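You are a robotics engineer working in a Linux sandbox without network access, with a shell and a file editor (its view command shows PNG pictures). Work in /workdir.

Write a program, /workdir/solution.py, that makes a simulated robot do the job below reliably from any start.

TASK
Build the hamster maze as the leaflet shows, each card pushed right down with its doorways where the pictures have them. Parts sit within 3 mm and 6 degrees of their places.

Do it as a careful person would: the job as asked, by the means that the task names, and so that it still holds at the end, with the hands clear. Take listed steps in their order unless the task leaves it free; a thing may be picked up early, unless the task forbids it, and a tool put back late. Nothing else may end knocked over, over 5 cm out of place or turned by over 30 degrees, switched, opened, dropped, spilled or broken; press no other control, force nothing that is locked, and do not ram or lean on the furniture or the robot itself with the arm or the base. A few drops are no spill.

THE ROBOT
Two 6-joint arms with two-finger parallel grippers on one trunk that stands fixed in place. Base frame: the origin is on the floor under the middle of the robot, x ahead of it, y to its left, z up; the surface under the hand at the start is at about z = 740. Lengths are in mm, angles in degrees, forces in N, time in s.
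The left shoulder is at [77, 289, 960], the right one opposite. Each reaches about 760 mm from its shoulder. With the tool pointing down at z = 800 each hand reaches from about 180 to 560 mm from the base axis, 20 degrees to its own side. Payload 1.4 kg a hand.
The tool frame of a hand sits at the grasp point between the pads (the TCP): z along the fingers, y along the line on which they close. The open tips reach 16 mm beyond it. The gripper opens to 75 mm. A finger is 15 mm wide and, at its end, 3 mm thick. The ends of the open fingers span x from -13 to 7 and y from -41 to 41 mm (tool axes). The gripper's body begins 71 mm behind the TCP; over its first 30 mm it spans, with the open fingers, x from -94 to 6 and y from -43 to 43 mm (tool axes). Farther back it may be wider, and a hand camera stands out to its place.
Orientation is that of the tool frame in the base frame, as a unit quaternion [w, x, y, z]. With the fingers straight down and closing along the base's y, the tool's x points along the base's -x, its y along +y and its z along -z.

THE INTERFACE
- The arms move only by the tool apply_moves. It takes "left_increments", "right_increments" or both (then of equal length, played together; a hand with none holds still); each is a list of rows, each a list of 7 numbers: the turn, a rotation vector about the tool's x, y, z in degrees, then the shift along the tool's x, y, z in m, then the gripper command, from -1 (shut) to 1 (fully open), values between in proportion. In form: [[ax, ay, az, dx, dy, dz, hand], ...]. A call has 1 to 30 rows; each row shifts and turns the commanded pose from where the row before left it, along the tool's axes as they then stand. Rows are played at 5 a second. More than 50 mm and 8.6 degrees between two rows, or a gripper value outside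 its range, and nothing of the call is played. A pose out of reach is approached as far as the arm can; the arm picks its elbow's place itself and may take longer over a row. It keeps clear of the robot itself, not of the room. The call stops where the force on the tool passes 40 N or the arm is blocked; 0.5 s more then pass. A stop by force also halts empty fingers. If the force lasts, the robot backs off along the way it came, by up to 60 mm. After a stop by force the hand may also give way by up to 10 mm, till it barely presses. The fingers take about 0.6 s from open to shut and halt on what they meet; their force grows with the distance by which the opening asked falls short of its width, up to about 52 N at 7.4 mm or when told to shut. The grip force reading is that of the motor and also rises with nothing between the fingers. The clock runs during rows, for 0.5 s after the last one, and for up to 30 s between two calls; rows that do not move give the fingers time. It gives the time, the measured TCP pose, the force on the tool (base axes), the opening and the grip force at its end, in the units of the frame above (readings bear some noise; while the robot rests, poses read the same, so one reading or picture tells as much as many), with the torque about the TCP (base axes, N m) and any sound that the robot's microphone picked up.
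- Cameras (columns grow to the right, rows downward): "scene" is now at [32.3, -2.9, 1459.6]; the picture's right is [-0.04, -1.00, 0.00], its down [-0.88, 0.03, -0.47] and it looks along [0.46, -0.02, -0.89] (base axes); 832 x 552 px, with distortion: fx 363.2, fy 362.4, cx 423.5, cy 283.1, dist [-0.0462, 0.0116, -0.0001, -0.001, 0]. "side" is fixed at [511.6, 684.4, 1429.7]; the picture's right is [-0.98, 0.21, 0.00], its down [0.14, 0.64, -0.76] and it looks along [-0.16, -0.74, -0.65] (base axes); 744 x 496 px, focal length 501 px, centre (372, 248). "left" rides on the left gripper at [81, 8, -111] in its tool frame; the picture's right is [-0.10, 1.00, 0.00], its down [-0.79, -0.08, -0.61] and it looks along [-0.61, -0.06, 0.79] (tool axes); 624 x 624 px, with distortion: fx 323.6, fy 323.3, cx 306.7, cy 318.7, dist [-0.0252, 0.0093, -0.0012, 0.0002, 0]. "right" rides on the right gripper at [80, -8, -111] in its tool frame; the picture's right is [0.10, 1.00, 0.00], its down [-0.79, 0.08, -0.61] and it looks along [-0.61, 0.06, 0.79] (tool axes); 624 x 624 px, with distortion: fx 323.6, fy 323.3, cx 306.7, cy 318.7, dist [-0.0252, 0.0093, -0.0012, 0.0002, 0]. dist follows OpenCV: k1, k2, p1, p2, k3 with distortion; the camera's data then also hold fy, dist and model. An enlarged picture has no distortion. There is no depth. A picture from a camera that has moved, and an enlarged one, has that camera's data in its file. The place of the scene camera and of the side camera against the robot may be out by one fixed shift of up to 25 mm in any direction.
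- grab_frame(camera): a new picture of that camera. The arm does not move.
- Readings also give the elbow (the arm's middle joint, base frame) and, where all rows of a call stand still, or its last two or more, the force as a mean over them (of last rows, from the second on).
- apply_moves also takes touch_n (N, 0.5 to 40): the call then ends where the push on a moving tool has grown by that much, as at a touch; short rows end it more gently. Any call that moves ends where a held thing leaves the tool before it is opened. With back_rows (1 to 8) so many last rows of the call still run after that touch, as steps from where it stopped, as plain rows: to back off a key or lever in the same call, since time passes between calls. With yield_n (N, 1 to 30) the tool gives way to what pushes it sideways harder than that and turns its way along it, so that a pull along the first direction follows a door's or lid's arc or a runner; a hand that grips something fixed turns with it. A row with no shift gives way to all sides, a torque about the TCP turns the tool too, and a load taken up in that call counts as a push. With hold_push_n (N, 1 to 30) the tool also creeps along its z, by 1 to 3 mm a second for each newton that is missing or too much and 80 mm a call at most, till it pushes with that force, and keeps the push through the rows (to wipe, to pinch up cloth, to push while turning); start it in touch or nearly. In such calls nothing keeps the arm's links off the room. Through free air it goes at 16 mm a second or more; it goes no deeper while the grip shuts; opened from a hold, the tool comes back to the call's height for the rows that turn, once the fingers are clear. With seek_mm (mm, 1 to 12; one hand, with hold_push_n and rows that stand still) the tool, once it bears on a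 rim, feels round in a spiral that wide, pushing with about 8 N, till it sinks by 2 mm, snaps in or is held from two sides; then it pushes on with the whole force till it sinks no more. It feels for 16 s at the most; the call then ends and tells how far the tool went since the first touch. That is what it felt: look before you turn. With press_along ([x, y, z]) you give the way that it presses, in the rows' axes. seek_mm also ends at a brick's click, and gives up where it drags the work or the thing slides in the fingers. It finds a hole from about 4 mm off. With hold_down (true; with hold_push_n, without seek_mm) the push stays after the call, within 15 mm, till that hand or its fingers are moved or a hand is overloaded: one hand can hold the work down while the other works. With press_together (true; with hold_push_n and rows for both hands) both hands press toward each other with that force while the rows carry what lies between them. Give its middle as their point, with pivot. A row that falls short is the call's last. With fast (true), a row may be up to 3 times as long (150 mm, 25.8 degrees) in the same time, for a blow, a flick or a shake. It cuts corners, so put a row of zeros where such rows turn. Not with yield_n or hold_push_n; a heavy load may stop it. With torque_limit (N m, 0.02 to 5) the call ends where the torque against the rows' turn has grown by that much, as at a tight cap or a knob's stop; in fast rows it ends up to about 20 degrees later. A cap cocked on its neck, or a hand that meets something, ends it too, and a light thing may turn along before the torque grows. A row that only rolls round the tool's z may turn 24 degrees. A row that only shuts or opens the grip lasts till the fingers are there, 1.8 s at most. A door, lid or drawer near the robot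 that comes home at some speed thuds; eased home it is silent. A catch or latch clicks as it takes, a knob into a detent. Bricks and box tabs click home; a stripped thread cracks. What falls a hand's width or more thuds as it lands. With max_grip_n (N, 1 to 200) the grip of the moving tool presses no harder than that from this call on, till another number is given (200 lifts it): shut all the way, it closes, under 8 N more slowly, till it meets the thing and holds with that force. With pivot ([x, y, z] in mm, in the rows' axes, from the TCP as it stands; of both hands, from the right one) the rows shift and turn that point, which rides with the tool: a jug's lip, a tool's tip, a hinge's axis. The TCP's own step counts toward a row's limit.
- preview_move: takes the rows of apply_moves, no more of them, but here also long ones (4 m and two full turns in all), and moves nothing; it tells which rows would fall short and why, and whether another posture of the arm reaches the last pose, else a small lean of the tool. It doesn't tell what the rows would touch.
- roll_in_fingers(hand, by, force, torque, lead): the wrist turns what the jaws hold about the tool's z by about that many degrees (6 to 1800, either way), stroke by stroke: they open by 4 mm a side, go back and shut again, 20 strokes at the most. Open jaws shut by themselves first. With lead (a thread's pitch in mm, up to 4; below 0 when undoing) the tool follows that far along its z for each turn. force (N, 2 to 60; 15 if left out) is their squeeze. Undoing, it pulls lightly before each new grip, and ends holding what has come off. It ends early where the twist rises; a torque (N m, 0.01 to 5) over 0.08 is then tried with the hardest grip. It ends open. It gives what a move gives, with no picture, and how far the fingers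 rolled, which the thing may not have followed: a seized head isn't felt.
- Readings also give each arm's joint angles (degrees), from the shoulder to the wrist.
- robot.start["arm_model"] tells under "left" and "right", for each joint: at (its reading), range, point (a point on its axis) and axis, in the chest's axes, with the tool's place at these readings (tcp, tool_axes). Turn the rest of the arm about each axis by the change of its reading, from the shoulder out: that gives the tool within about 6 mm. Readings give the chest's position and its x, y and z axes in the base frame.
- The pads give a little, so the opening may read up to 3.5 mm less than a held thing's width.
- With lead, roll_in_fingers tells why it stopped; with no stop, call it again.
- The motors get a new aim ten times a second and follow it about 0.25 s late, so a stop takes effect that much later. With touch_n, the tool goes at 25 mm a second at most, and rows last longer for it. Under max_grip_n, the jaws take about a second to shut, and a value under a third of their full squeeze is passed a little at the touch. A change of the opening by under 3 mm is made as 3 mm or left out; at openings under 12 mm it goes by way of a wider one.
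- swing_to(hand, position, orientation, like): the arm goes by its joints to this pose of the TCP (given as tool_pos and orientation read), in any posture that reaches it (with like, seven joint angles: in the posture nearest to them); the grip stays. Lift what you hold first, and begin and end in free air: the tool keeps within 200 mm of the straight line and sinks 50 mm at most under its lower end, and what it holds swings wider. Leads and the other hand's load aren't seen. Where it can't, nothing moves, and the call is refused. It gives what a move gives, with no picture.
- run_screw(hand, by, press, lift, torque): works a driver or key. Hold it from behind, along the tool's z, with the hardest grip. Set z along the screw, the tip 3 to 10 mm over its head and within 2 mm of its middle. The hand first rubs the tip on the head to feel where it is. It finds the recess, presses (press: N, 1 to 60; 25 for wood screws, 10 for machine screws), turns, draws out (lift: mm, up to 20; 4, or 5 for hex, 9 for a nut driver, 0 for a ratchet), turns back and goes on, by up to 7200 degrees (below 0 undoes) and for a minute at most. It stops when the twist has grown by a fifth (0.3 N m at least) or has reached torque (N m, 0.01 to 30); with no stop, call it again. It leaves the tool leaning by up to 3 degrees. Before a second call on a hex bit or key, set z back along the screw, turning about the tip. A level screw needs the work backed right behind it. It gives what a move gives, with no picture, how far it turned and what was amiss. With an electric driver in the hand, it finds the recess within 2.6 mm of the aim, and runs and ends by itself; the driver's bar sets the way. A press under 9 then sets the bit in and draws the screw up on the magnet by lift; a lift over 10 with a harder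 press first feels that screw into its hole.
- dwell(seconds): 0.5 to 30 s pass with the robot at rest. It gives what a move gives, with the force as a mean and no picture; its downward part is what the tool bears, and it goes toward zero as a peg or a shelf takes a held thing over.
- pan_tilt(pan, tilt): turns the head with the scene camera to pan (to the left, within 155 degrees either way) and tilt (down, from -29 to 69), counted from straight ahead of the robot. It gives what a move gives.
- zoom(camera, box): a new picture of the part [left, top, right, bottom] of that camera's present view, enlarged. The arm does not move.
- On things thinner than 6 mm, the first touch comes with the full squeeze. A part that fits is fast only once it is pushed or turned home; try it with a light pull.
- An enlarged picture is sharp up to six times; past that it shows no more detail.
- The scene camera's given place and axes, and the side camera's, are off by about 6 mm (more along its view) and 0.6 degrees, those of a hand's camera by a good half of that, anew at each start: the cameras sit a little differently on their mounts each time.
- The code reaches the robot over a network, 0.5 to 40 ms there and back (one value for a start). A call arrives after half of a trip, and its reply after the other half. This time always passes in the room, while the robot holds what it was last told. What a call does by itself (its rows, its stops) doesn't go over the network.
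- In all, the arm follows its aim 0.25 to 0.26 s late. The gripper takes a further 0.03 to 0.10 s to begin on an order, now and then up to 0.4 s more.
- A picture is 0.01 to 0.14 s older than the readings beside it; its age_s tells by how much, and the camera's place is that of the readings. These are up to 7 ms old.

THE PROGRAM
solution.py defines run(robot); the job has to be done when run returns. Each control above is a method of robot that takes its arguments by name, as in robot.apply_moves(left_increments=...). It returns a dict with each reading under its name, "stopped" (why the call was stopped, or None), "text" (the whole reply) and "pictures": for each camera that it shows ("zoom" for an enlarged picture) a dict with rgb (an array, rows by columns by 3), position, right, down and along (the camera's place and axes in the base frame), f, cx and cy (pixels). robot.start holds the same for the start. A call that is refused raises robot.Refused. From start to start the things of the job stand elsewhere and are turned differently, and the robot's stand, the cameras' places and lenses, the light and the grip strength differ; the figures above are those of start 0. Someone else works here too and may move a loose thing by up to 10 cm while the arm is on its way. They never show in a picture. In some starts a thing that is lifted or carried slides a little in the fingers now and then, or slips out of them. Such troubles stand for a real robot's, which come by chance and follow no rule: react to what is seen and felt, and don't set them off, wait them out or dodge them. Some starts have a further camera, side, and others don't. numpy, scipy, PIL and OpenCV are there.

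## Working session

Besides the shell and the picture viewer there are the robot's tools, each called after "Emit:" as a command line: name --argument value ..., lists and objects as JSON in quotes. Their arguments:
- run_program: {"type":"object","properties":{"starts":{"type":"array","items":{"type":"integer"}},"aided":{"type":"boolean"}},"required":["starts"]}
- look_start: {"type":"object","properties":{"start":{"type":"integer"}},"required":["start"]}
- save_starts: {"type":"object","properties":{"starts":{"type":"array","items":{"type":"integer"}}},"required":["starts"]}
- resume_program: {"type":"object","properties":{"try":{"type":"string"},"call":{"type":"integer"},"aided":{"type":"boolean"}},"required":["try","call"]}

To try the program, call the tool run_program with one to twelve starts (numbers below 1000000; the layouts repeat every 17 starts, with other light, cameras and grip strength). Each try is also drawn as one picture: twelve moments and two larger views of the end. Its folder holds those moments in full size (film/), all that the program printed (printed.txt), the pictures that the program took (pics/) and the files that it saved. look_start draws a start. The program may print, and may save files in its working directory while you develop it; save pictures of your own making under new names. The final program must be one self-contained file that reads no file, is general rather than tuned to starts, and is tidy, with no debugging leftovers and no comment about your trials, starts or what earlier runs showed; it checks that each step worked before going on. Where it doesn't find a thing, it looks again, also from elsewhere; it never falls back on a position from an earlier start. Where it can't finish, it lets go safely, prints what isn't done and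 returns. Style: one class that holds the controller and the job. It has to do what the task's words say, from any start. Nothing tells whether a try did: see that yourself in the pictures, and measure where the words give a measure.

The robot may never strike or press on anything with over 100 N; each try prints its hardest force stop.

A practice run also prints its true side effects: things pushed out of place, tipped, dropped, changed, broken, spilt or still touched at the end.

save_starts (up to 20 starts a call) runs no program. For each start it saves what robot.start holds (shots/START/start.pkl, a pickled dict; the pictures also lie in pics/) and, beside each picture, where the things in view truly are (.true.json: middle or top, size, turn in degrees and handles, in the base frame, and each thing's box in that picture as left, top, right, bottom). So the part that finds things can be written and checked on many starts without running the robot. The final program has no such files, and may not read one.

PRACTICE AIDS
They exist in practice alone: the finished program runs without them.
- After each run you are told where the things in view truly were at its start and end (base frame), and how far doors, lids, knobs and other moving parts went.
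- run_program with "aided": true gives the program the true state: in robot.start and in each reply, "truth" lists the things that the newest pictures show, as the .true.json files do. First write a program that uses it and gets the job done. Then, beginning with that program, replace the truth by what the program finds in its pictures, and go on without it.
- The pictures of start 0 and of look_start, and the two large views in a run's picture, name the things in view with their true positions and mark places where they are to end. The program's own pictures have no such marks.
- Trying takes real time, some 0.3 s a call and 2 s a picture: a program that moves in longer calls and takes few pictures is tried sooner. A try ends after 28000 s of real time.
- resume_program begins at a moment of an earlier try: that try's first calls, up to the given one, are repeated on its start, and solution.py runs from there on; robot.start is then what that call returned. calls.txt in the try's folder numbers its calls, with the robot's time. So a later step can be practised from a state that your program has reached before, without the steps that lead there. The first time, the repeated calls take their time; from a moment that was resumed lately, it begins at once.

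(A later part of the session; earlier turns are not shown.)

```bash
cd /workdir; cat src/d_arm.py src/e_parts.py
```

```text
# ---------------------------------------------------------------- what the readings miss
# An arm's errors: its mount (6), joint offsets (6), sag (6), play (6) and a local rest at the tool (6).

FRICTION = np.array([0.4, 1.5, 1.0, 1.45, 1.15, 0.8])
SCATTER = np.array([0.05, 0.3, 0.22, 0.15, 0.15, 0.12])
PLAY = np.array([0.2, 0.05, 0.02, 0.08, 0.17, 0.07])
SAG = np.array([0, 0.05, 0.02, 0.5, 0.3, 0])
BLOCKED = 9.0
ROUGHLY = np.array([2.5, 2, 5, 2, 2, 2])
POISED, PARKED = np.array([-8.0, -12, 112, 68, 90, -8]), np.array([0.0, -10, 80, 45, 90, 0])
LOCAL_DOUBT = np.array([0.6, 0.6, 0.6, 0.17, 0.17, 0.17])
ERROR_DOUBT = np.r_[[9] * 3, [1.2] * 3, [2.5] * 6, SAG * 0.6, PLAY * 0.5, LOCAL_DOUBT]


def new_arm(hand):
    return Bag(hand=hand, base=np.eye(4), errors=np.r_[np.zeros(12), SAG, np.zeros(12)],
               covariance=np.diag(ERROR_DOUBT**2), friction=np.array([-FRICTION, FRICTION]), slack=np.zeros(6),
               joints=None, aim=None, width=75.0, grip=1.0, mount=None, seen_at=np.zeros(6), held=None, hold=None,
               shunned=[])


def weight_torques(hand, joints):
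    """Torque of the arm's own weight on each joint, in N m."""
    angles = np.radians(np.moveaxis(joints, -1, 0))
    fore, pitch = angles[1] + angles[2], angles[1] + angles[2] + angles[3]
    wrist = (1.05 + 0.52 * np.sin(angles[4])) * np.sin(pitch)
    elbow = 4.95 * np.sin(fore) - 1.44 * np.cos(fore) + wrist
    sway = -0.52 * np.cos(angles[4]) * np.cos(pitch)
    return np.stack([0 * fore, 8.5 * np.sin(angles[1]) + elbow, elbow, wrist, sway, 0 * fore], -1)


def joint_errors(arm, joints, errors):
    return errors[6:12] + errors[12:18] * weight_torques(arm.hand, joints) + errors[18:24] * arm.slack


def arm_mount(arm, errors):
    shoulder = shift(60, 300 * SIDES[arm.hand], 960)
    return arm.base @ shoulder @ nudge(errors[:6]) @ inv(shoulder)


def tool_at(arm, joints=None, errors=None):
    """True pose of the tool in the kit's frame, by default as the arm stands."""
    joints, errors = arm.joints if joints is None else joints, arm.errors if errors is None else errors
    return arm_mount(arm, errors) @ forward(arm.hand, joints + joint_errors(arm, joints, errors)) @ nudge(errors[24:])


def joints_for(arm, tools):
    """Joint readings that bring the tool to true poses, and the leeway there (mm; a degree counts as 2)."""
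    true, reach = inverse(arm.hand, inv(arm_mount(arm, arm.errors)) @ tools @ inv(nudge(arm.errors[24:])))
    joints = true - joint_errors(arm, true - joint_errors(arm, true, arm.errors), arm.errors)
    limits = np.minimum(np.minimum(joints, true) - JOINT_LOW, JOINT_HIGH - np.maximum(joints, true)).min(-1)
    return joints, np.min([reach, spare_reach(joints[..., 2]), 2 * limits], 0)


def body_room(arm, joints, width):
    """How far a hand keeps from the robot's platform and from its own shoulder, both as read and in truth."""
    both = np.array([joints, joints + joint_errors(arm, joints, arm.errors)])
    points = carried(forward(arm.hand, both), hand_corners(width))
    column = [(60, 300 * SIDES[arm.hand], z) for z in (872, 1000)]
    platform, shoulder = (np.linalg.norm(points - points.clip(*box), axis=-1) for box in (PLATFORM, column))
    return np.minimum(platform, shoulder - 68).min((0, -1))


def shunning(arm, joints):
    """What it costs to go again to about a posture that has led to a setback."""
    return sum(8 * np.exp(-np.square(joints - other).sum(-1) / 20**2) for other in arm.shunned)


def dipped(arm, joints, point, z):
    """Joint angles with the shoulder alone turned so that a point of the tool comes to a height."""
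    for _ in range(2):
        here, there = ((tool_at(arm, joints + [0, k, 0, 0, 0, 0]) @ point)[2, 3] for k in (0, 1))
        joints = joints + [0, (z - here) / (there - here), 0, 0, 0, 0]
    return joints


def foresee(arm):
    """Let the local rest fade with the way gone since the last look; gives slopes and doubt of the tool's pose."""
    kept = 0.9 * np.exp(-size(arm.joints - arm.seen_at) / 15)
    fade = np.r_[np.ones(24), [kept] * 6]
    arm.errors, arm.seen_at = arm.errors * fade, arm.joints
    arm.covariance = arm.covariance * np.outer(fade, fade) + np.diag((1 - fade**2) * ERROR_DOUBT**2)
    slopes = slopes_of(lambda errors: tool_at(arm, errors=errors), arm.errors)
    return slopes @ arm.covariance @ slopes.T


def learn(arm, tool, doubt):
    """Kalman step of an arm's errors toward a tool pose that a picture has shown."""
    errors = arm.errors
    for _ in range(2):
        slopes = slopes_of(lambda values: tool_at(arm, errors=values), errors)
        miss = gap(tool_at(arm, errors=errors), tool) + slopes @ (errors - arm.errors)
        gain = arm.covariance @ slopes.T @ np.linalg.inv(slopes @ arm.covariance @ slopes.T + np.diag(doubt**2))
        errors = arm.errors + gain @ miss
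    arm.errors, arm.covariance = errors, arm.covariance - gain @ slopes @ arm.covariance

# ---------------------------------------------------------------- the parts, in the leaflet's order
# A part has its pose, its goal, the turns that leave it looking the same (twins), its feet, the height over
# its goal at which it meets its seat (rim), and the miss along its x and y that the seat takes (slack).
# A loose part also has the ways in which it can rest, and those in which it may be set down on the way (stands).

FINGERTIP = np.array([1.0, 0, 16])
MOVE_COST = 6.0
TIP_CORNERS = np.array([(6.0, 0, 15), (-4, 0, 15)])
HOVER = 6.0
PATIENCE = 14
SIGHT_LINE = np.linspace((4, 0, 0), (81, 0, -111), 40)
STOPS = [(0, 0, FLOOR), (-42, 10, FLOOR), (30, 25, FLOOR), (-70, 330, 0), (0, 335, 0), (-110, -200, 0), (-110, -300, 0)]


def grasp_at(frame, lean, reach, width, cost):
    """A grasp: the tool's pose in the part's frame, closing along a frame's y with the tips so far past its origin."""
    return Bag(tool=frame @ spin(1, lean) @ DOWN @ shift(z=reach) @ pose(-FINGERTIP), width=width, cost=cost)


def top_grasps(height, places, depths):
    return [grasp_at(spin(2, yaw) @ shift(x, 0, height - depth), lean, 0, 4, abs(x) / 30 + (max(depths) - depth) / 6)
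            for yaw in (0, 180) for x in places for depth in depths for lean in range(-50, 56, 5)]


def ring_grasps(frame, reaches, width, cost):
    """Whole rings of 36 grasps round a frame's y."""
    return [grasp_at(frame, lean, reach, width, cost + (max(reaches) - reach) / 4)
            for reach in reaches for lean in range(0, 360, 10)]


def new_part(name, body, start, goal, half, rim, slack, grasps, **more):
    top = corners_of(body)[..., 2].max()
    feet = np.array([(x * half[0], y * half[1], 0) for x in (-1, 1) for y in (-1, 1)])
    if start is not None:
        palms = carried(np.array([grasp.tool for grasp in grasps]), palm_points())
        grasps = [grasp for grasp, palm in zip(grasps, palms) if distances(palm, body).min() > 5]
    usual = dict(twins=np.eye(4)[None], skews=[(0, 0, 0)], squeeze=200, skin=body.points[::2], entry=np.zeros(3),
                 middle=corners_of(body).mean((0, 1)), core=body.points[body.points[:, 2] > top - 25][::3],
                 seating=[1, 0.4, 3, 0.6, 1.5, 0.2], swivel=0.5)
    return Bag(name=name, shape=body, pose=start, goal=goal, feet=feet, rim=rim, slack=np.array(slack), grasps=grasps,
               top=top, rise=max(45, rim + 20), home=start, loose=start is None, known=start is not None, done=False,
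               patience=PATIENCE,
               **{**usual, **more})


def loose_part(name, body, goal, half, slack, grasps, middle, rests, stands, twin_step, **more):
    return new_part(name, body, None, goal, half, 3.55, slack, grasps, middle=np.array(middle, float),
                    rests=[rest @ inv(pose(middle)) for rest in rests], stands=stands,
                    twins=np.array([spin(2, angle) for angle in range(0, 360, twin_step)]), **more)


def cup():
    def rings(profile, count):
        return np.array([start for radius, z in profile for start, _ in circle(0, 0, radius, z, count)])
    grasps = [grasp for z in (11, 15) for grasp in ring_grasps(shift(z=z), (0, 4, 8), 30.5, 0)]
    grasps += ring_grasps(shift(z=11) @ spin(0, 90), (-7.5, -5, 0), 22, 3)
    rests = [np.eye(4), spin(0, 180)] + [spin(2, yaw) @ spin(0, roll) for roll in (88, 45, 135) for yaw in range(0, 360, 15)]
    return loose_part("purple cup", cup_shape(), shift(*RING, FLOOR), (0, 0), (2.5, 2.5), grasps, (0, 0, 11), rests, rests[:26], 15,
                      skin=rings([(13.6, 0), (14.8, 1.5), (15, 8), (15.25, 14.5), (15.5, 21), (14.2, 22)], 16),
                      core=rings(itertools.product((6, 12), (4, 11, 19)), 8), paint=cup_purple, rarely_upturned=0.12, span=190, squeeze=9,
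                      skews=list(itertools.product(range(-15, 16, 5), (0, -12, 12), (0,))))


def hurdle(name, y):
    grasps = [grasp for x in (0, -8, 8, -16, 16) for grasp in ring_grasps(shift(x, 0, 9), (-2, 1, 4), 12, x * x / 120)]
    grasps += ring_grasps(shift(z=9) @ spin(2, 90), (-2, 1, 4), 44, 0.5)
    grasps += [grasp for x in (0, -16, 16) for roll in (90, -90)
               for grasp in ring_grasps(shift(x, 0, 9) @ spin(0, roll), (-2.5, 0, 3), 18, 0.5 + x * x / 120)]
    rests = [spin(2, yaw) @ spin(1, pitch) @ spin(0, roll)
             for pitch, rolls in ((0, (0, 45, 90, 135, 180)), (22, (0, 90, -90, 180)), (45, (0, 90, -90, 180)), (90, (0,)))
             for roll in rolls for yaw in range(0, 180 if pitch == roll % 180 == 0 else 360, 12)]
    stands = [spin(2, yaw) @ spin(0, roll) for roll in (0, 90, -90, 180) for yaw in range(0, 180, 15)]
    lengths = np.linspace(-22, 22, 9)
    skin = [(x, s * y, z) for x in lengths for s in (1, -1) for y, z in ((5, 0), (6, 1.5), (6, 8.5), (6, 15.5), (4, 18))]
    core = itertools.product(lengths * 0.86, (-3.5, 3.5), (3, 9, 15))
    return loose_part(name, hurdle_shape(), shift(0, y, FLOOR) @ spin(2, 90), (22, 5), (0.8, 1.7), grasps, (0, 0, 9), rests, stands,
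                      180, skin=np.array(skin), core=np.array(list(core)), paint=hurdle_paint, rarely_upturned=0, span=95, squeeze=20,
                      skews=list(itertools.product(range(-18, 19, 6), range(-24, 25, 8), (0, -4, 4))))


def flag(start, goal):
    """The flag turns freely on its pole, so it is taken only where the fingers keep well clear of its pennant."""
    pennant = np.array([(x, 0, z) for x in range(4, 40) for z in range(86, 113, 2) if abs(z - 99) <= (40 - x) * 13 / 36])
    grasps = []
    for yaw, z, lean in itertools.product(range(-60, 61, 5), (66, 70, 78), range(-60, 1, 5)):
        grasp = grasp_at(spin(2, yaw) @ shift(z=z), lean, 1, 8, abs(z - 70) / 20)
        x, y, along = apply(inv(grasp.tool), pennant).T
        back = np.interp(along, FINGER[::-1, 0], FINGER[::-1, 1]) + 0.7
        clear = np.maximum(0.75 * (back - x), along - 15)[np.abs(y) > 2.8].min(initial=5)
        grasp.cost += 1.5 * max(0, 5 - clear)
        grasps += [grasp] * bool(clear > 2.5)
    return new_part("flag", flag_shape(), start, goal, (0, 0), 27.5, (1.5, 1.5), grasps, seating=[1, 1, 3, 2, 2, 8], swivel=6)


def kit_parts():
    across, parts = spin(2, -90), [cup(), hurdle("right hurdle", -93), hurdle("left hurdle", 93)]
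    for name, y, x, doors in (("blue", 190, -31, (-93, 31, 93)), ("yellow", 252, 31, (-93, -31, 93))):
        parts.append(new_part(name + " card", card_shape(121, 56, doors, top_slits=(-62, 0, 62)), shift(15, y),
                              shift(x, 0, FLOOR) @ across, (121, 2), 56, (1, 2), top_grasps(56, range(-60, 61, 15), (16, 22))))
    for name, y, seat, doors in (("pink", -232, 62, (-62, 62)), ("white", -284, 0, (0, 62)), ("orange", -180, -62, (-62,))):
        parts.append(new_part(name + " card", card_shape(90, 56, doors, low_slits=(-31, 31)), shift(35, y),
                              shift(0, seat, FLOOR), (90, 2), 56, (1, 2), top_grasps(56, range(-56, 57, 7), (12, 16, 20))))
    for name, x, side in (("green", 75, -1), ("red", 0, 1)):
        parts.append(new_part(name + " gate", card_shape(24, 76), shift(x, -345) @ across,
                              shift(side * 98.5, -side * 93, FLOOR) @ across, (24, 2), 56, (1.5, 2),
                              top_grasps(76, range(-12, 13, 6), (12, 16)), entry=np.array([2.0 * side, 0, 0]),
                              skews=[(0, 0, 0), (-5, 0, 0), (5, 0, 0)]))
    return parts + [flag(shift(100, 345) @ across, shift(*SOCKET, FLOOR) @ across)]


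def hand_points(width):
    return np.vstack([finger_points(width), palm_points()])


def skewed(skew):
    """A tool's turn about its x and z at the fingertips, and its shift along x."""
    return pose(FINGERTIP) @ spin(0, skew[0]) @ spin(2, skew[1]) @ shift(skew[2]) @ pose(-FINGERTIP)


def least_gape(skew):
    """By how much the fingers must open beyond a part's width to get round it."""
    return 5 + abs(skew[0]) / 5.5 + abs(skew[1]) / 3.3


def grasp_costs(arm, relief, frames, grasps, gape, rise, skew=(0, 0, 0)):
    """Cost of each grasp on a part at each pose, with the fingers so much wider and room to rise; inf if it fails."""
    tools = np.asarray(frames)[..., None, :, :] @ (np.array([grasp.tool for grasp in grasps]) @ skewed(skew))
    widths = np.broadcast_to([grasp.width for grasp in grasps], tools.shape[:-2])
    costs = np.full(widths.shape, np.inf)
    live = (tools[..., 2, 2] < -0.3) & (np.abs(tools[..., 2, 1]) < 0.36)
    joints = np.zeros((2, *widths.shape, 6))
    joints[:, live], leeway = joints_for(arm, np.array([tools[live], shift(z=rise) @ tools[live]]))
    costs[live] = np.where(leeway.min(0) > 7, 40 / leeway.min(0).clip(7) + shunning(arm, joints[0, live]), np.inf)
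    costs[live] += 5 * (1 + tools[live][:, 2, 2])
    live = np.isfinite(costs)
    costs[live] += 2.5 * (headroom(relief, carried(tools[live], SIGHT_LINE), 1).min(-1) < 0)
    costs[live] += 6 * np.maximum(0, 0.5 - tools[live][:, 2, :3] @ unit(SIGHT_LINE[-1]))
    for width in np.unique(widths):
        places, skin = np.argwhere(np.isfinite(costs) & (widths == width)), hand_points(width + gape)
        for k in range(0, len(places), 2000):
            chosen = places[k:k + 2000]
            room = body_room(arm, joints[(slice(2), *chosen.T)], width + gape).min(0)
            costs[tuple(chosen.T)] += np.where(room > 3, np.maximum(0, 20 - room) / 5, np.inf)
            points = carried(tools[tuple(chosen.T)], skin)
            for wide, high, cost in ((8, 2.5, 0.5), (5, 2, 1.2), (3, 1.5, 3), (2, 1.2, 5), (1, 1, 8), (0, 0.5, 12), (-1, 0, np.inf)):
                close = headroom(relief, points, wide).min(-1) < high
                chosen, points = chosen[close], points[close]
                costs[tuple(chosen.T)] += cost
    return costs + abs(skew[0]) * (0.1 + widths / 90) + abs(skew[1]) / 5 + abs(skew[2]) / 3


def standing(part, rotation, spot):
    """Pose of a part that is turned so and stands on a spot."""
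    return pose(spot - apply(rotation, part.middle) * [1, 1, 0] - [0, 0, apply(rotation, part.skin)[:, 2].min()]) @ rotation


def misses(feet, frame, goal):
    """How far a part's feet are at a pose from where a goal has them, in the goal's axes."""
    return apply(inv(goal) @ frame, feet) - feet


def least(values):
    return np.unravel_index(values.argmin(), values.shape)


def seat_costs(arm, part, relief, grasps):
    return 1.3 * grasp_costs(arm, relief, part.goal @ part.twins, grasps, 2, part.rise - 8)


def stopovers(arms, part, relief):
    """Poses in which a loose part can be set down, the cost from each to its goal, and that of each arm's grasps."""
    stops = np.array([standing(part, rotation, spot) for spot in STOPS for rotation in part.stands])
    stops = stops[headroom(relief, carried(stops, part.skin), 14).min(1) > -0.5]
    there = np.array([grasp_costs(arm, relief, stops[:, None] @ part.twins, part.grasps, 9, 25).min(1) for arm in arms])
    rings = there.reshape(*there.shape[:2], -1, 36)
    tipped = np.min([np.roll(rings, k, -1) + k * k for k in range(-2, 3)], 0).reshape(there.shape)
    onward = direct = np.array([seat_costs(arm, part, relief, part.grasps).min(0) for arm in arms])
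    for _ in range(4):
        costs = (there + [grasp.cost for grasp in part.grasps] + onward[:, None]).min((0, 2)) + MOVE_COST
        onward = np.minimum(direct, (tipped + costs[:, None]).min(1))
    return stops, costs, onward


def best_pick(arms, part, relief):
    """The arm and grasp that begin the cheapest chain of moves to a part's goal."""
    picks = np.array([[grasp_costs(arm, relief, part.pose @ part.twins, part.grasps, least_gape(skew), 25, skew)
                       for skew in part.skews] for arm in arms])
    first = picks.min((1, 2)) + [grasp.cost for grasp in part.grasps]
    onward = np.array([seat_costs(arm, part, relief, part.grasps).min(0) for arm in arms])
    if part.loose and (first + onward).min() > first.min() + MOVE_COST + 2:
        onward = stopovers(arms, part, relief)[2]
    a, g = least(first + onward)
    skew, twin = least(picks[a, ..., g])
    return Bag(cost=first[a, g] + onward[a, g], arm=arms[a], grasp=part.grasps[g], twin=part.twins[twin], skew=part.skews[skew])


def best_place(arms, arm, relief, seat):
    """Where to put the part in a hand, as it is held: at its goal, or else at a stop, tipped a little if need be."""
    part, grasp = arm.held, Bag(tool=inv(arm.hold), width=arm.width + 1)
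    costs = seat_costs(arm, part, relief, [grasp])[:, 0] + (0 if seat else np.inf)
    places = [Bag(cost=costs.min(), pose=part.goal @ part.twins[costs.argmin()], rest=None)]
    if part.loose and costs.min() > MOVE_COST + 4:
        stops, onward, _ = stopovers(arms, part, relief)
        frames, middle = stops[:, None] @ part.twins, pose(apply(arm.hold, part.middle))
        for angle in range(-20, 21, 10):
            tipped = grasp.tool @ middle @ spin(1, angle) @ inv(middle)
            costs = grasp_costs(arm, relief, frames, [Bag(tool=tipped, width=grasp.width)], 9, 25)[..., 0] + onward[:, None]
            rest = frames[least(costs)]
            frame = rest @ tipped @ arm.hold
            lift = apply(rest, part.skin)[:, 2].min() - apply(frame, part.skin)[:, 2].min()
            places.append(Bag(cost=costs.min() + angle**2 / 100, pose=shift(z=lift) @ frame, rest=rest))
    return min(places, key=lambda place: place.cost)


def widest_gape(relief, tool, width, least_one):
    """The widest opening beyond a width at which the fingers keep clear of all, up to 22 mm."""
    def room(gape, wide):
        return headroom(relief, apply(tool, hand_points(width + gape)), wide).min()

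    return max([least_one] + [gape for gape in (6, 9, 12, 16, 22) if room(gape, 3) >= min(0.5, room(0, 0))])
```

```bash
cd /workdir; cat src/f_class.py
```

```text
# ---------------------------------------------------------------- the job


class MazeBuilder:
    """Moves the arms, looks through the cameras and builds the maze part by part."""

    class Setback(Exception):
        """A step that did not work."""

    def __init__(self, robot):
        self.robot = robot
        self.arms = [new_arm(hand) for hand in SIDES]
        self.parts = kit_parts()
        self.maze, self.board, self.room = maze_shape(), board_shape(), shape()
        self.head_error, self.ruled_out, self.latest = np.eye(4), [], None
        for arm in self.arms:
            arm.joints = arm.aim = reading_joints(robot.start, arm.hand)
            arm.width = robot.start[arm.hand + "_gripper_width"]

    # ------------------------------------------------------------ moving

    def note(self, arm, reply, path=()):
        """Take in the readings after a path; the joints trail their motors by the gears' play."""
        motors = reading_joints(reply, arm.hand)
        for joints in [*(motors + step - path[-1] for step in path), motors]:
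            arm.joints = np.clip(arm.joints, joints - PLAY, joints + PLAY)
        arm.slack, arm.width = (arm.joints - motors) / PLAY, reply[arm.hand + "_gripper_width"]

    def swing(self, arm, aim):
        """Set the joints' aim outright, which sheds the drift of the rows; gives the reply, or None if refused."""
        tool = forward(arm.hand, aim)
        try:
            reply = self.robot.swing_to(hand=arm.hand, position=tool[:3, 3].tolist(), like=np.insert(aim, 2, 0).tolist(),
                                        orientation=np.roll(Rotation.from_matrix(tool[:3, :3]).as_quat(), 1).tolist())
        except self.robot.Refused as refusal:  #D
            self.log("REFUSED", refusal)  #D
            return None  #D
        except self.robot.Refused:
            return None
        arm.aim = aim
        return reply

    def send(self, arm, aims, **options):
        """Play joint aims as rows, or a single one as a swing; gives the reply and whether all were played."""
        aims = np.clip(aims, np.maximum(JOINT_LOW + 1, [-180, -180, 29, -180, -180, -180]), JOINT_HIGH - 1)
        reply = self.swing(arm, aims[0]) if len(aims) == 1 else None
        if reply and not reply["stopped"]:
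            return reply, True
        rows, last = [], forward(arm.hand, arm.aim)
        for aim in aims:
            whole = gap(last, forward(arm.hand, aim))
            count = int(max(size(whole[:3]) / 42, size(whole[3:]) / 7.5)) + 1
            for joints in np.linspace(arm.aim, aim, count + 1)[1:]:
                step, last = gap(last, forward(arm.hand, joints)), forward(arm.hand, joints)
                rows.append([*step[3:], *step[:3] / 1000, arm.grip])
            arm.aim = aim
        for k in range(0, len(rows), 30):
            if not (reply and reply["stopped"]):
                reply = self.robot.apply_moves(**{arm.hand + "_increments": np.array(rows[k:k + 30]).tolist()}, **options)
            if reply["stopped"] or "as far as the arm can" in reply["text"]:
                self.log("SHORT", arm.hand, reply["stopped"], [l for l in reply["text"].split("\n") if " as far" in l])  #D
                arm.aim = reading_joints(reply, arm.hand)
                return self.swing(arm, arm.aim) or reply, False
        return reply, True

    def play(self, arm, path, free=True, insist=0.0):
        """Follow a path of joint angles, with each aim leading by its joint's friction.

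        In free air the friction is learnt anew; insist is how much more of its lead a joint that lags may keep.
        """
        start = last = arm.joints
        lag = np.clip(arm.aim - start, arm.friction[0] - insist, arm.friction[1] + insist)
        low, high, aims = np.minimum(arm.friction[0], lag), np.maximum(arm.friction[1], lag), []
        lag = np.where((np.array(path) == start).all(0), 0, lag)
        for joints in path:
            lag, last = np.clip(lag + (8 if len(path) > 1 else 80) * (joints - last), low, high), joints
            aims.append(joints + lag)
        reply, whole = self.send(arm, aims)
        self.note(arm, reply, path)
        self.trace(arm, path, start, free, reply)  #D
        if arm.held and arm.width < arm.held_width - 2:
            raise self.Setback("the " + arm.held.name + " has slipped out of the fingers")
        whole = whole and not (free and len(path) > 1 and tool_at(arm)[2, 3] > tool_at(arm, path[-1])[2, 3] + BLOCKED)
        if free and whole:
            run = path[-1] - [start, *path][-min(3, len(path)) - 1]
            for row, sign in enumerate((-1, 1)):
                went = (sign * run > (0.3 if len(path) > 1 else 0.02)) & ((sign * (arm.joints - start) > 0.25) | (len(path) == 1))
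                found = sign * np.clip(sign * (arm.aim - arm.joints), 0.3 * FRICTION, 2 * FRICTION)
                arm.friction[row] += 0.35 * went * (found - arm.friction[row])
        return whole

    def set_grip(self, arm, width, **options):
        arm.grip = float(np.clip(width / 37.5 - 1, -1, 1))
        self.note(arm, self.send(arm, [arm.aim] * 3, **options)[0])

    def stroke(self, arm, target, step=5.0, **options):
        """Go straight up or down to a tool pose, along the upright line through it."""
        above = tool_at(arm)[2, 3] - target[2, 3]
        heights = np.linspace(above, 0, int(abs(above) / step) + 2)[1:]
        return self.play(arm, joints_for(arm, np.array([shift(z=z) @ target for z in heights]))[0], **options)

    def descend(self, arm, target, allowed, step=5.0):
        """Come over a tool pose as exactly as is allowed, and go down to it through free air."""
        over = shift(z=tool_at(arm)[2, 3] - target[2, 3]) @ target
        if joints_for(arm, over)[1] > 5:
            self.settle(arm, over, pose(FINGERTIP), allowed)
        if not any(self.stroke(arm, target, step) for _ in range(2)):
            raise self.Setback("the " + arm.hand + " hand has met something on its way down")

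    def things(self, without=None):
        """All that stands on and about the board, other than the maze."""
        return joined([self.room] + [moved(part.pose, part.shape) for part in self.parts
                                     if part.pose is not None and part is not without])

    def scenery(self, without=None):
        return solid(joined([self.maze, self.board, self.things(without)]))

    def hand_skin(self, arm):
        """Points on a hand and on what it holds, in the tool's frame."""
        return np.vstack([hand_points(arm.width)] + ([apply(arm.hold, arm.held.skin)] if arm.held else []))

    def lifted(self, arm, joints, rise):
        """Joint angles that hold the tool higher, drawn toward the shoulder as far as the reach demands."""
        tool = tool_at(arm, joints)
        inward = unit((arm_mount(arm, arm.errors) @ [60, 300 * SIDES[arm.hand], 0, 1] - tool[:, 3])[:2])
        options, leeway = joints_for(arm, np.array([shift(*inward * k, rise) @ tool for k in range(0, 121, 10)]))
        return options[np.argmax(leeway > 8)] if rise and leeway.max() > 8 else joints - [0, rise / 7, 0, 0, 0, 0]

    def route(self, arm, goal):
        """A path to joint angles that keeps the hand and its load over everything, or the best there is."""
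        relief = relief_of(self.scenery())
        skin = self.hand_skin(arm)
        routes = []
        for first, second in sorted(itertools.product((0, 30, 70, 120), repeat=2), key=sum):
            stops = [arm.joints, self.lifted(arm, arm.joints, first), self.lifted(arm, goal, second), goal]
            path = [joints for a, b in chain(stops) if size(b - a) > 0.01
                    for joints in np.linspace(a, b, int(size((b - a) * [8, 8, 7, 5, 5, 4]) / 10) + 2)[1:]]
            points = carried(np.array([tool_at(arm, joints) for joints in [arm.joints, *path, goal]]), skin)
            away = np.minimum(*(np.linalg.norm(points - end, axis=-1) for end in (points[0], points[-1])))
            room = np.select([away < 25, away < 50], [headroom(relief, points, wide) for wide in (0, 5)],
                             headroom(relief, points, 12))
            shortfall = max(0, (np.minimum(14, away / 4) - room)[away > 8].max(initial=0))
            tight = body_room(arm, np.array([arm.joints, *path, goal]), arm.width)
            shortfall += max(0, min(15, tight[0], tight[-1]) - tight.min()) / 2
            routes.append((shortfall, len(routes), path or [goal]))
            if not shortfall:
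                break
        shortfall, _, path = min(routes)
        self.log("route", len(routes), round(shortfall, 1), len(path))  #D
        if shortfall > 10:
            raise self.Setback("there is no free way for the " + arm.hand + " hand")
        return path

    def travel(self, arm, goal):
        """Go to joint angles; an arm that is stopped twice tries from a pose in the open."""
        for stop in (goal, goal, POISED, goal):
            path = self.route(arm, stop)
            if self.play(arm, path[1:-3:2] + path[-3:]) and stop is goal:
                return
        raise self.Setback("the " + arm.hand + " arm is blocked")

    def other(self, arm):
        return self.arms[arm is self.arms[0]]

    def park(self, arm):
        if size(arm.joints - PARKED) > 6:
            self.travel(arm, PARKED)

    def approach(self, arm, target, rise):
        """Go to a safe height over a tool pose, with the other arm out of the way."""
        self.park(self.other(arm))
        self.latest = arm, joints_for(arm, target)[0]
        room = headroom(relief_of(self.scenery()), apply(target, self.hand_skin(arm)), 15).min()
        self.travel(arm, self.lifted(*self.latest, np.clip(15 - room, rise, 95)))

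    def settle(self, arm, target, point, allowed, dip=False, rounds=6):
        """Bring a point of the tool to where a tool pose has it, by the few joints that pay their scatter.

        allowed is the miss that counts as one: shifts and turns in the axes of the point's frame. With dip,
        a miss along the arc of the shoulder counts only by its height.
        """
        for _ in range(rounds):
            slopes, weights = slopes_of(lambda joints: tool_at(arm, joints) @ point, arm.joints), np.eye(6)
            if dip:
                weights[:, 2] = np.where(np.arange(6) == 2, 1, -slopes[:, 1] / slopes[2, 1])
            weights /= allowed[:, None]
            slopes, miss = weights @ slopes, weights @ gap(tool_at(arm) @ point, target @ point)
            choices = []
            for used in map(np.array, itertools.product((False, True), repeat=6)):
                step = used * np.linalg.solve((slopes * used).T @ (slopes * used) + 0.01 * np.eye(6), (slopes * used).T @ miss)
                choices.append((size(miss - slopes @ step)**2 + 0.7 * size(slopes * SCATTER * used)**2, tuple(step)))
            cost, step = min(choices)
            if cost > size(miss)**2 - 0.5 or not self.play(arm, [arm.joints + step], insist=4):
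                return
```

```bash
cd /workdir; cat src/g_see.py
```

```text
    # ------------------------------------------------------------ seeing

    def picture(self, camera, box=None):
        if box is None:
            return make_view(self.robot.grab_frame(camera=camera)["pictures"][camera])
        return make_view(self.robot.zoom(camera=camera, box=[int(edge) for edge in box])["pictures"]["zoom"])

    def enlarged(self, camera, view, point, span):
        """An enlarged picture of so many mm of a view round a point."""
        whole = np.array(view.rgb.shape[1::-1])
        half = whole / 2 * np.clip(span * scale_at(view, point) / whole[1], 1 / 6, 1)
        centre = np.clip(project(view, point), half, whole - half)
        closer = self.picture(camera, np.round([*centre - half, *centre + half]))
        closer.camera, closer.screen = view.camera @ inv(view.given) @ closer.camera, view.screen
        return closer

    def robot_shape(self, without=None):
        """The arms, hands and platform in the kit's frame."""
        bodies = [moved(self.arms[0].base, shape([PLATFORM]))]
        for arm in self.arms:
            if arm is not without:
                true = arm.joints + joint_errors(arm, arm.joints, arm.errors)
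                bodies += [moved(arm_mount(arm, arm.errors), arm_shape(arm.hand, true)), moved(tool_at(arm), hand_shape(arm.width))]
        return joined(bodies)

    def loads(self):
        return joined([moved(tool_at(arm) @ arm.hold, arm.held.shape) for arm in self.arms if arm.held])

    def find_mount(self, arm):
        """Where the hand's camera sits, from the outline of the open fingers against different backgrounds."""
        self.set_grip(arm, 75)
        views = [make_view(self.robot.start["pictures"][arm.hand])]
        given = inv(reading_pose(self.robot.start, arm.hand)) @ views[0].camera
        outline, spread = moved(inv(given), finger_outline(arm.width)), np.array([2, 2, 5, 0.3, 0.3, 0.3])
        trials = [shift(*offset) for offset in itertools.product(range(-9, 10), range(-9, 10), range(-20, 21, 2))]
        for posture in (POISED, PARKED, POISED + [25, 0, 0, 0, 0, 0]):
            self.play(arm, list(np.linspace(arm.joints, posture, 14)[1:]))
            views = [self.picture(arm.hand), views[0]]
            for view in views:
                view.camera = np.eye(4)
            starts = [search(view, outline, np.eye(4), trials, spread, 3, enough=0.93, count=12).pose for view in views]
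            fit = max((fit_edges(views, outline, start, spread, [4, 3, 2, 2]) for start in starts), key=lambda fit: fit.share)
            self.log("mount", arm.hand, fit.share, gap(np.eye(4), fit.pose))  #D
            if fit.share > 0.82:
                arm.mount = given @ inv(fit.pose)
                return
        raise self.Setback("the " + arm.hand + " camera does not show the fingers")

    def find_kit(self):
        """Find the board and the leaflet with the head's camera."""
        for arm in self.arms:
            arm.base = np.eye(4)
        kit = joined([self.maze, self.board] + [moved(part.pose, part.shape) for part in self.parts if not part.loose])
        for pan, tilt in ((3, 58), (20, 52), (-15, 52), (3, 68), (45, 50), (-45, 50)):
            self.robot.pan_tilt(pan=pan, tilt=tilt)
            self.robot.dwell(seconds=0.5)
            view = self.picture("scene")
            view.screen = self.robot_shape()
            fit = max((fit_edges([view], kit, shift(z=z) @ start, [20, 20, 15, 1, 1, 2], [12, 8, 6, 4, 3, 2, 2])
                       for z in (0, 15) for start in board_poses(view, 757)), key=lambda fit: fit.share)
            self.log("kit", fit.share, fit.pose[:3, 3], turn_vector(fit.pose))  #D
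            if fit.share > 0.6 and fit.count > 300:
                break
        else:
            raise self.Setback("the kit is not to be seen")
        level = pose(fit.pose[:3, 3]) @ spin(2, heading(fit.pose))
        for arm in self.arms:
            arm.base = inv(level)
        self.head_error = level @ inv(fit.pose)
        view.camera, view.screen = inv(fit.pose) @ view.camera, joined([self.robot_shape(), kit])
        trials = [shift(x, y, TABLE) @ spin(2, angle)
                  for x in range(150, 300, 8) for y in range(-200, 201, 8) for angle in range(-18, 19, 3)]
        leaflet = search(view, leaflet_shape(), shift(200, 0, TABLE), trials, np.array([8, 8, 0.3, 0.1, 0.1, 2]), 4, enough=0.85)
        self.log("leaflet", leaflet.share, leaflet.pose[:3, 3], heading(leaflet.pose))  #D
        stands = [leaflet.pose] if leaflet.share > 0.55 else [shift(165, y, TABLE) for y in (-200, 200)]
        self.room = solid(joined([moved(frame, leaflet_shape()) for frame in stands]))

    def overview(self, pan, tilt):
        """A picture from the head, with the camera's place corrected by the kit's edges."""
        self.robot.pan_tilt(pan=pan, tilt=tilt)
        self.robot.dwell(seconds=0.5)
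        view = self.picture("scene")
        view.camera, view.screen = self.arms[0].base @ self.head_error @ view.given, joined([self.robot_shape(), self.loads()])
        fit = fit_edges([view], self.landmarks(), np.eye(4), [6, 6, 6, 0.7, 0.7, 0.7], [6, 4, 3, 2, 2])
        self.log("overview", fit.share, fit.step)  #D
        if fit.share > 0.6:
            view.camera = inv(fit.pose) @ view.camera
        return view

    def look(self, arm):
        """A picture from a hand, with the camera's place corrected by the kit's edges; the arm's model learns from it."""
        covariance = foresee(arm)
        tool, view = tool_at(arm), self.picture(arm.hand)
        view.camera = tool @ arm.mount
        view.screen = joined([moved(tool, hand_shape(arm.width)), self.robot_shape(arm), self.loads()])
        fit = fit_kit(view, self.landmarks(), tool, covariance)
        found = inv(fit.pose) @ tool
        self.log("look", arm.hand, round(fit.share, 2), int(fit.count), gap(tool, found), fit.doubt[[0, 1, 2, 5]])  #D
        if fit.share > 0.58 and fit.count > 80:
            learn(arm, found, np.repeat([0.1 + 2 * fit.doubt[:3].max(), 0.03 + 2 * fit.doubt[3:].max()], 3))
            view.camera = found @ arm.mount
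        view.tool = view.camera @ inv(arm.mount)
        self.keep(arm, view)  #D
        return view

    def look_at(self, arm, part):
        """A hand's picture of a part, with all else as its screen."""
        view = self.look(arm)
        view.screen = joined([moved(view.tool, hand_shape(arm.width)), self.scenery(part)])
        return view

    def landmarks(self):
        """What a camera steers by: all that stands still, with the edges of what stands exactly."""
        return joined([self.maze, self.board, self.room] + [
            moved(part.pose, solid(part.shape) if part.loose or part.done else part.shape)
            for part in self.parts if part.pose is not None])

    def survey(self):
        """Give a first pose to the loose parts that have none, from enlarged pictures of the head."""
        missing = [part for part in self.parts if part.loose and part.pose is None]
        scores = {part.name: 0.5 for part in missing}
        for arm in self.arms:
            self.park(arm)
        for pan, tilt in ((3, 58), (35, 55), (-30, 55)):
            view = self.overview(pan, tilt)
            for y, x in itertools.product((260, -260), (-110, 130)):
                if min(scores.values()) > 0.8:
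                    return
                tile = self.enlarged("scene", view, (x, y, 0), 370)
                for part in missing:
                    scenery = self.scenery(part)
                    tile.screen = joined([self.robot_shape(), scenery])
                    for point in sightings(tile, part, self.things(part), (-260, -520), (270, 520), 5):
                        if scores[part.name] < 0.8 and all(size((point - other)[:2]) > 20 for other in self.ruled_out):
                            for fit in locate(tile, part, point, relief_of(scenery))[:1]:
                                self.log("sighting", part.name, point, fit.score, apply(fit.pose, part.middle))  #D
                                if fit.score > scores[part.name]:
                                    part.pose, scores[part.name] = fit.pose, fit.score

    def viewpoint(self, part, avoid):
        """The arm and the tool pose that show a part best, from another side than the poses to avoid.

        A part in its seat is seen from low down, which tells its height.
        """
        point, scenery = apply(part.pose, part.middle if part.loose else (0, 0, part.top)), self.scenery(part)
        tools = np.array([pose(point) @ spin(2, yaw) @ spin(1, lean) @ DOWN @ shift(z=-far)
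                          for yaw in range(0, 360, 20) for lean in (-45, -30, -15, 0, 15) for far in (80, 120)])
        tools = tools[headroom(relief_of(scenery), carried(tools, hand_points(75)), 15).min(1) > 15]
        options = [(np.inf, None, None)]
        for arm in self.arms:
            for tool, joints, leeway in zip(tools, *joints_for(arm, tools)):
                if leeway > 10 and body_room(arm, joints, 75) > 20:
                    camera = tool @ arm.mount
                    cost = 12 * hidden(camera[:3, 3], apply(part.pose, part.core), scenery).mean() + size(camera[:3, 3] - point) / 40
                    cost += 4 * unit(camera[:3, 3]) @ camera[:3, 2] + 40 / leeway + abs(joints[5]) / 60 + 3 * tool[2, 2]
                    cost += shunning(arm, joints) + (0 if part.loose else 8 * unit(camera[:3, 3] - point)[2])
                    options.append((cost + sum(6 * max(0, tool[:3, 0] @ other[:3, 0]) for other in avoid), arm, tool))
        return min(options, key=lambda option: option[0])[1:]

    def examine(self, arm, part):
        """An enlarged picture of a loose part at or near its last place, and the poses that it may have there."""
        view, point = self.look_at(arm, part), apply(part.pose, part.middle)
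        spots = sightings(view, part, self.things(part), np.round(point[:2] - 120), np.round(point[:2] + 120), 3)
        for spot in [point] + sorted((spot for spot in spots if size(spot - point) > 12), key=lambda spot: size(spot - point)):
            closer = self.enlarged(arm.hand, view, spot, part.span)
            fits = locate(closer, part, spot, relief_of(self.scenery(part)))
            self.log("examine", part.name, spot, *[x for fit in fits[:1] for x in (fit.share, int(fit.count), fit.cover, apply(fit.pose, part.middle), fit.pose[:3, 2])], [(round(float(f.score), 2), round(float(np.degrees(np.arccos(f.pose[2, 2].clip(-1, 1)))))) for f in fits])  #D
            if fits and fits[0].score > 0.6 and fits[0].cover > 0.2:
                return closer, fits
        return view, []

    def study(self, part):
        """Look at a loose part from side after side, until one pose fits clearly best; tells whether it is there."""
        tried, views = [], []
        for attempt in range(3):
            arm, tool = self.viewpoint(part, tried)
            if not arm or attempt == 2 and not views:
                break
            tried.append(tool)
            self.approach(arm, tool, 0)
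            self.set_grip(arm, 75)
            view, fits = self.examine(arm, part)
            if fits:
                scores = np.array([fit.score + sum(refine(other, part, fit.pose, 1.5).score for other in views) for fit in fits])
                views.append(view)
                part.pose = fits[scores.argmax()].pose
                self.log("study", scores)  #D
                if (scores > scores.max() - 0.12).sum() == 1:
                    break
        return bool(views)

    def find_standing(self, part):
        """Look for a card or the flag in its rack and in its seat, from two sides; tells whether it is in either."""
        slides = range(-96, 97, 8) if part.feet.max() > 30 else (0,)
        turns = range(-180, 180, 15) if part.swivel > 1 else (0,)
        for frame, moves in ((part.home, [shift(x) for x in slides]), (part.goal, [shift(z=z) for z in range(0, 50, 6)])):
            part.pose, tried = frame, [frame, frame @ spin(2, 180)]
            for _ in range(2):
                arm, tool = self.viewpoint(part, tried)
                if arm:
                    tried.append(tool)
                    self.approach(arm, tool, 0)
                    trials = [frame @ move @ spin(2, angle) for move in moves for angle in turns]
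                    fit = search(self.look_at(arm, part), part.shape, frame, trials, np.array([4, 0.5, 3, 2, 1, 2 * part.swivel]), 4)
                    self.log("standing?", fit.share, fit.count, gap(frame, fit.pose))  #D
                    if fit.share > 0.65 and not fit.blind:
                        part.pose = fit.pose
                        return True
        part.pose = None
        return False

    def find(self, part):
        """Make sure of where a part is, and of how a loose one lies."""
        if not part.loose:
            part.known = self.find_standing(part)
            if part.known:
                return
        for _ in range(4 * part.loose):
            if part.pose is None:
                self.survey()
            if part.pose is None:
                break
            if self.study(part):
                part.known, self.ruled_out = True, []
                return
            self.ruled_out.append(apply(part.pose, part.middle))
            part.pose = None
        raise self.Setback("the " + part.name + " is not to be found")

    def follow(self, arm, part):
        """Look again at a part that is about to be taken, and correct the pose of a loose one."""
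        view = self.look_at(arm, part)
        if part.loose:
            view = self.enlarged(arm.hand, view, apply(part.pose, part.middle), part.span)
            fit = polish(view, part, refine(view, part, part.pose, 2))
            part.known = fit.blind or fit.share > 0.55 or fit.share > 0.35 and fit.cover > 0.3
            self.log("follow", round(fit.share, 2), int(fit.count), round(fit.cover, 2), gap(part.pose, fit.pose)[[0, 1, 5]])  #D
        else:
            fit = fit_edges([view], part.shape, part.pose, [1, 0.5, 0.2, 2, 0.1, 0.2], (6, 4, 3, 2, 2), part.middle)
            part.known = fit.blind or fit.share > 0.42
            self.log("standing", round(fit.share, 2), int(fit.count), fit.step, fit.doubt)  #D
        if not part.known:
            raise self.Setback("the " + part.name + " is not where it was")
        if part.loose and not fit.blind:
            part.pose = wary(view, part.pose, fit.pose, part.middle)

    def fit_hold(self, arm, view, holds):
        """Fit the loose part in a hand, from some poses that it may have there; tells whether it was seen well."""
        part, fits = arm.held, []
        start = pose(apply(view.tool @ holds[0], part.middle))
        closer = self.enlarged(arm.hand, view, start[:3, 3], part.span * 0.9)
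        for hold in holds:
            placed = inv(start) @ view.tool @ hold
            fit = fit_edges([closer], moved(placed, part.shape), start, [1.5, 1.5, 0.4, 3, 3, 4],
                            reaches_at(scale_at(closer, start[:3, 3]), 2.5))
            fit.hold = inv(view.tool) @ wary(closer, start, fit.pose, np.zeros(3)) @ placed
            fits.append(fit)
            self.log("gripped", round(fit.share, 2), int(fit.count), fit.step, fit.doubt, gap(inv(holds[0]), inv(fit.hold)))  #D
        fit = max(fits, key=lambda fit: fit.share)
        arm.hold = fit.hold
        return not fit.blind and fit.share > 0.45

    def take_hold(self, arm, part, grasp):
        """Find how a part that has just been gripped sits in the fingers, and lift it.

        The fingers centre a part between them, and turn it square to their faces unless they have it by two corners.
        """
        view = self.look_at(arm, part)
        if not part.loose:
            part.pose = fit_edges([view], part.shape, part.pose, [1, 0.5, 0.2, 2, 0.1, 0.5], (6, 4, 3, 2, 2), part.middle).pose
        before = inv(view.tool) @ part.pose
        squared = inv(grasp @ nudge(gap(grasp, inv(before)) * [1, 0, 1, 0, 1, 0]))
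        centred = pose(apply(squared, part.middle) - apply(before, part.middle)) @ before
        holds = squared, blend(squared, centred, 0.5), centred
        arm.held, arm.held_width, arm.hold, part.pose = part, arm.width, squared, None
        seen = not part.loose or self.fit_hold(arm, view, holds)
        sunk = -headroom(relief_of(self.scenery()), apply(view.tool @ arm.hold, part.skin), 1).min()
        self.rise(arm, max(35 if seen else 60, sunk + 15))
        if not seen:
            self.fit_hold(arm, self.look_at(arm, part), holds)
        self.watch(arm)

    def lookout(self, arm, point):
        """Bring a free hand to where its camera sees a point from the hand's own side; tells whether it could."""
        side, relief = SIDES[arm.hand], relief_of(self.scenery())
        y = side * max(side * apply(arm.base, (0, 300 * side, 0))[1], side * point[1] + 320)
        for back, z in itertools.product((60, 140, 220, 0), (280, 330)):
            eye = np.array([point[0] - back, y, z])
            sight = unit(point - eye)
            aimed = spin(2, np.degrees(np.arctan2(sight[1], sight[0]))) @ spin(1, np.degrees(np.arcsin(-sight[2])) - 40)
            tool = pose(eye) @ aimed @ DOWN @ pose(-arm.mount[:3, 3])
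            joints, leeway = joints_for(arm, tool)
            room = min(body_room(arm, joints, arm.width), headroom(relief, apply(tool, hand_points(arm.width)), 15).min())
            if leeway > 10 and room > 20:
                if size(joints - arm.joints) > 8:
                    self.travel(arm, joints)
                return True
        return False

    def side_view(self, part, frame, helper=None):
        """An enlarged picture of a part at a pose: from the head, or from a free hand if the part faces that way."""
        point = apply(frame, part.middle)
        if helper and not part.loose and abs(frame[1, 1]) > 0.7 and self.lookout(helper, point):
            camera, view, robot = helper.hand, self.look(helper), self.robot_shape(helper)
            robot = joined([robot, moved(view.tool, hand_shape(helper.width))])
        else:
            camera, view, robot = "scene", self.overview(3, 58), self.robot_shape()
        closer = self.enlarged(camera, view, point, 90 + 2 * part.feet.max())
        fit = fit_edges([closer], self.landmarks(), np.eye(4), [1.5] * 3 + [0.2] * 3, reaches_at(scale_at(closer, point), 3), point)
        self.log("side view", camera, round(fit.share, 2), int(fit.count), fit.step, fit.doubt[:3])  #D
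        closer.camera, closer.screen = inv(fit.pose) @ closer.camera, joined([robot, self.scenery(part)])
        self.keep_side(closer, part, frame)  #D
        return closer

    def watch(self, arm, closely=False):
        """Look at the kit and at the part in the hand, which may have slid down or turned; gives the part's pose.

        The hand's own camera sees that part end on, and so shows only a gross slide; closely adds a view from the side.
        """
        part = arm.held
        views = [self.look_at(arm, part)] + ([self.side_view(part, tool_at(arm) @ arm.hold, self.other(arm))] if closely else [])
        tool = views[0].tool
        hanging = tool @ pose(FINGERTIP * (not part.loose)) @ spin(1, np.degrees(np.arctan2(-tool[2, 0], -tool[2, 2])))
        body = moved(inv(hanging) @ tool @ arm.hold, part.shape)
        firm = [1, 0.3, 1, 0.5, 1, part.swivel] if closely else [0.05, 0.3, 0.05, 0.4, 0.05, 0.4]
        still = fit_edges(views, body, hanging, firm, (5, 4, 3, 2, 2))
        starts = [(0, 0)] + list(itertools.product((-3, 3, 10), (-6, 0, 6))) * bool(closely and still.share < 0.8)
        slid = max((fit_edges(views, body, hanging @ shift(z=z) @ spin(1, pitch), [0.3 if part.loose else 3, 0.3, 4, 0.4, 6, firm[5]],
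                              (14, 10, 6, 4, 3, 2, 2)) for z, pitch in starts), key=lambda fit: fit.share)
        apart = np.abs(np.subtract(*(project(views[-1], apply(fit.pose, body.points)) for fit in (slid, still)))).max()
        has_slid = slid.share > still.share + (0.05 if closely else 0.15) and apart > 2.5 and slid.count > 25
        self.log("closely" if closely else "held", round(still.share, 2), int(still.count), still.step, "slid", round(slid.share, 2), int(slid.count), gap(hanging, slid.pose)[[0, 2, 4]], apart, "SLID" if has_slid else "")  #D
        if has_slid or still.share > 0.5 and (closely or not part.loose):
            arm.hold = inv(tool) @ (slid if has_slid else still).pose @ inv(hanging) @ tool @ arm.hold
        self.truth(arm, tool)  #D
        return tool @ arm.hold
```

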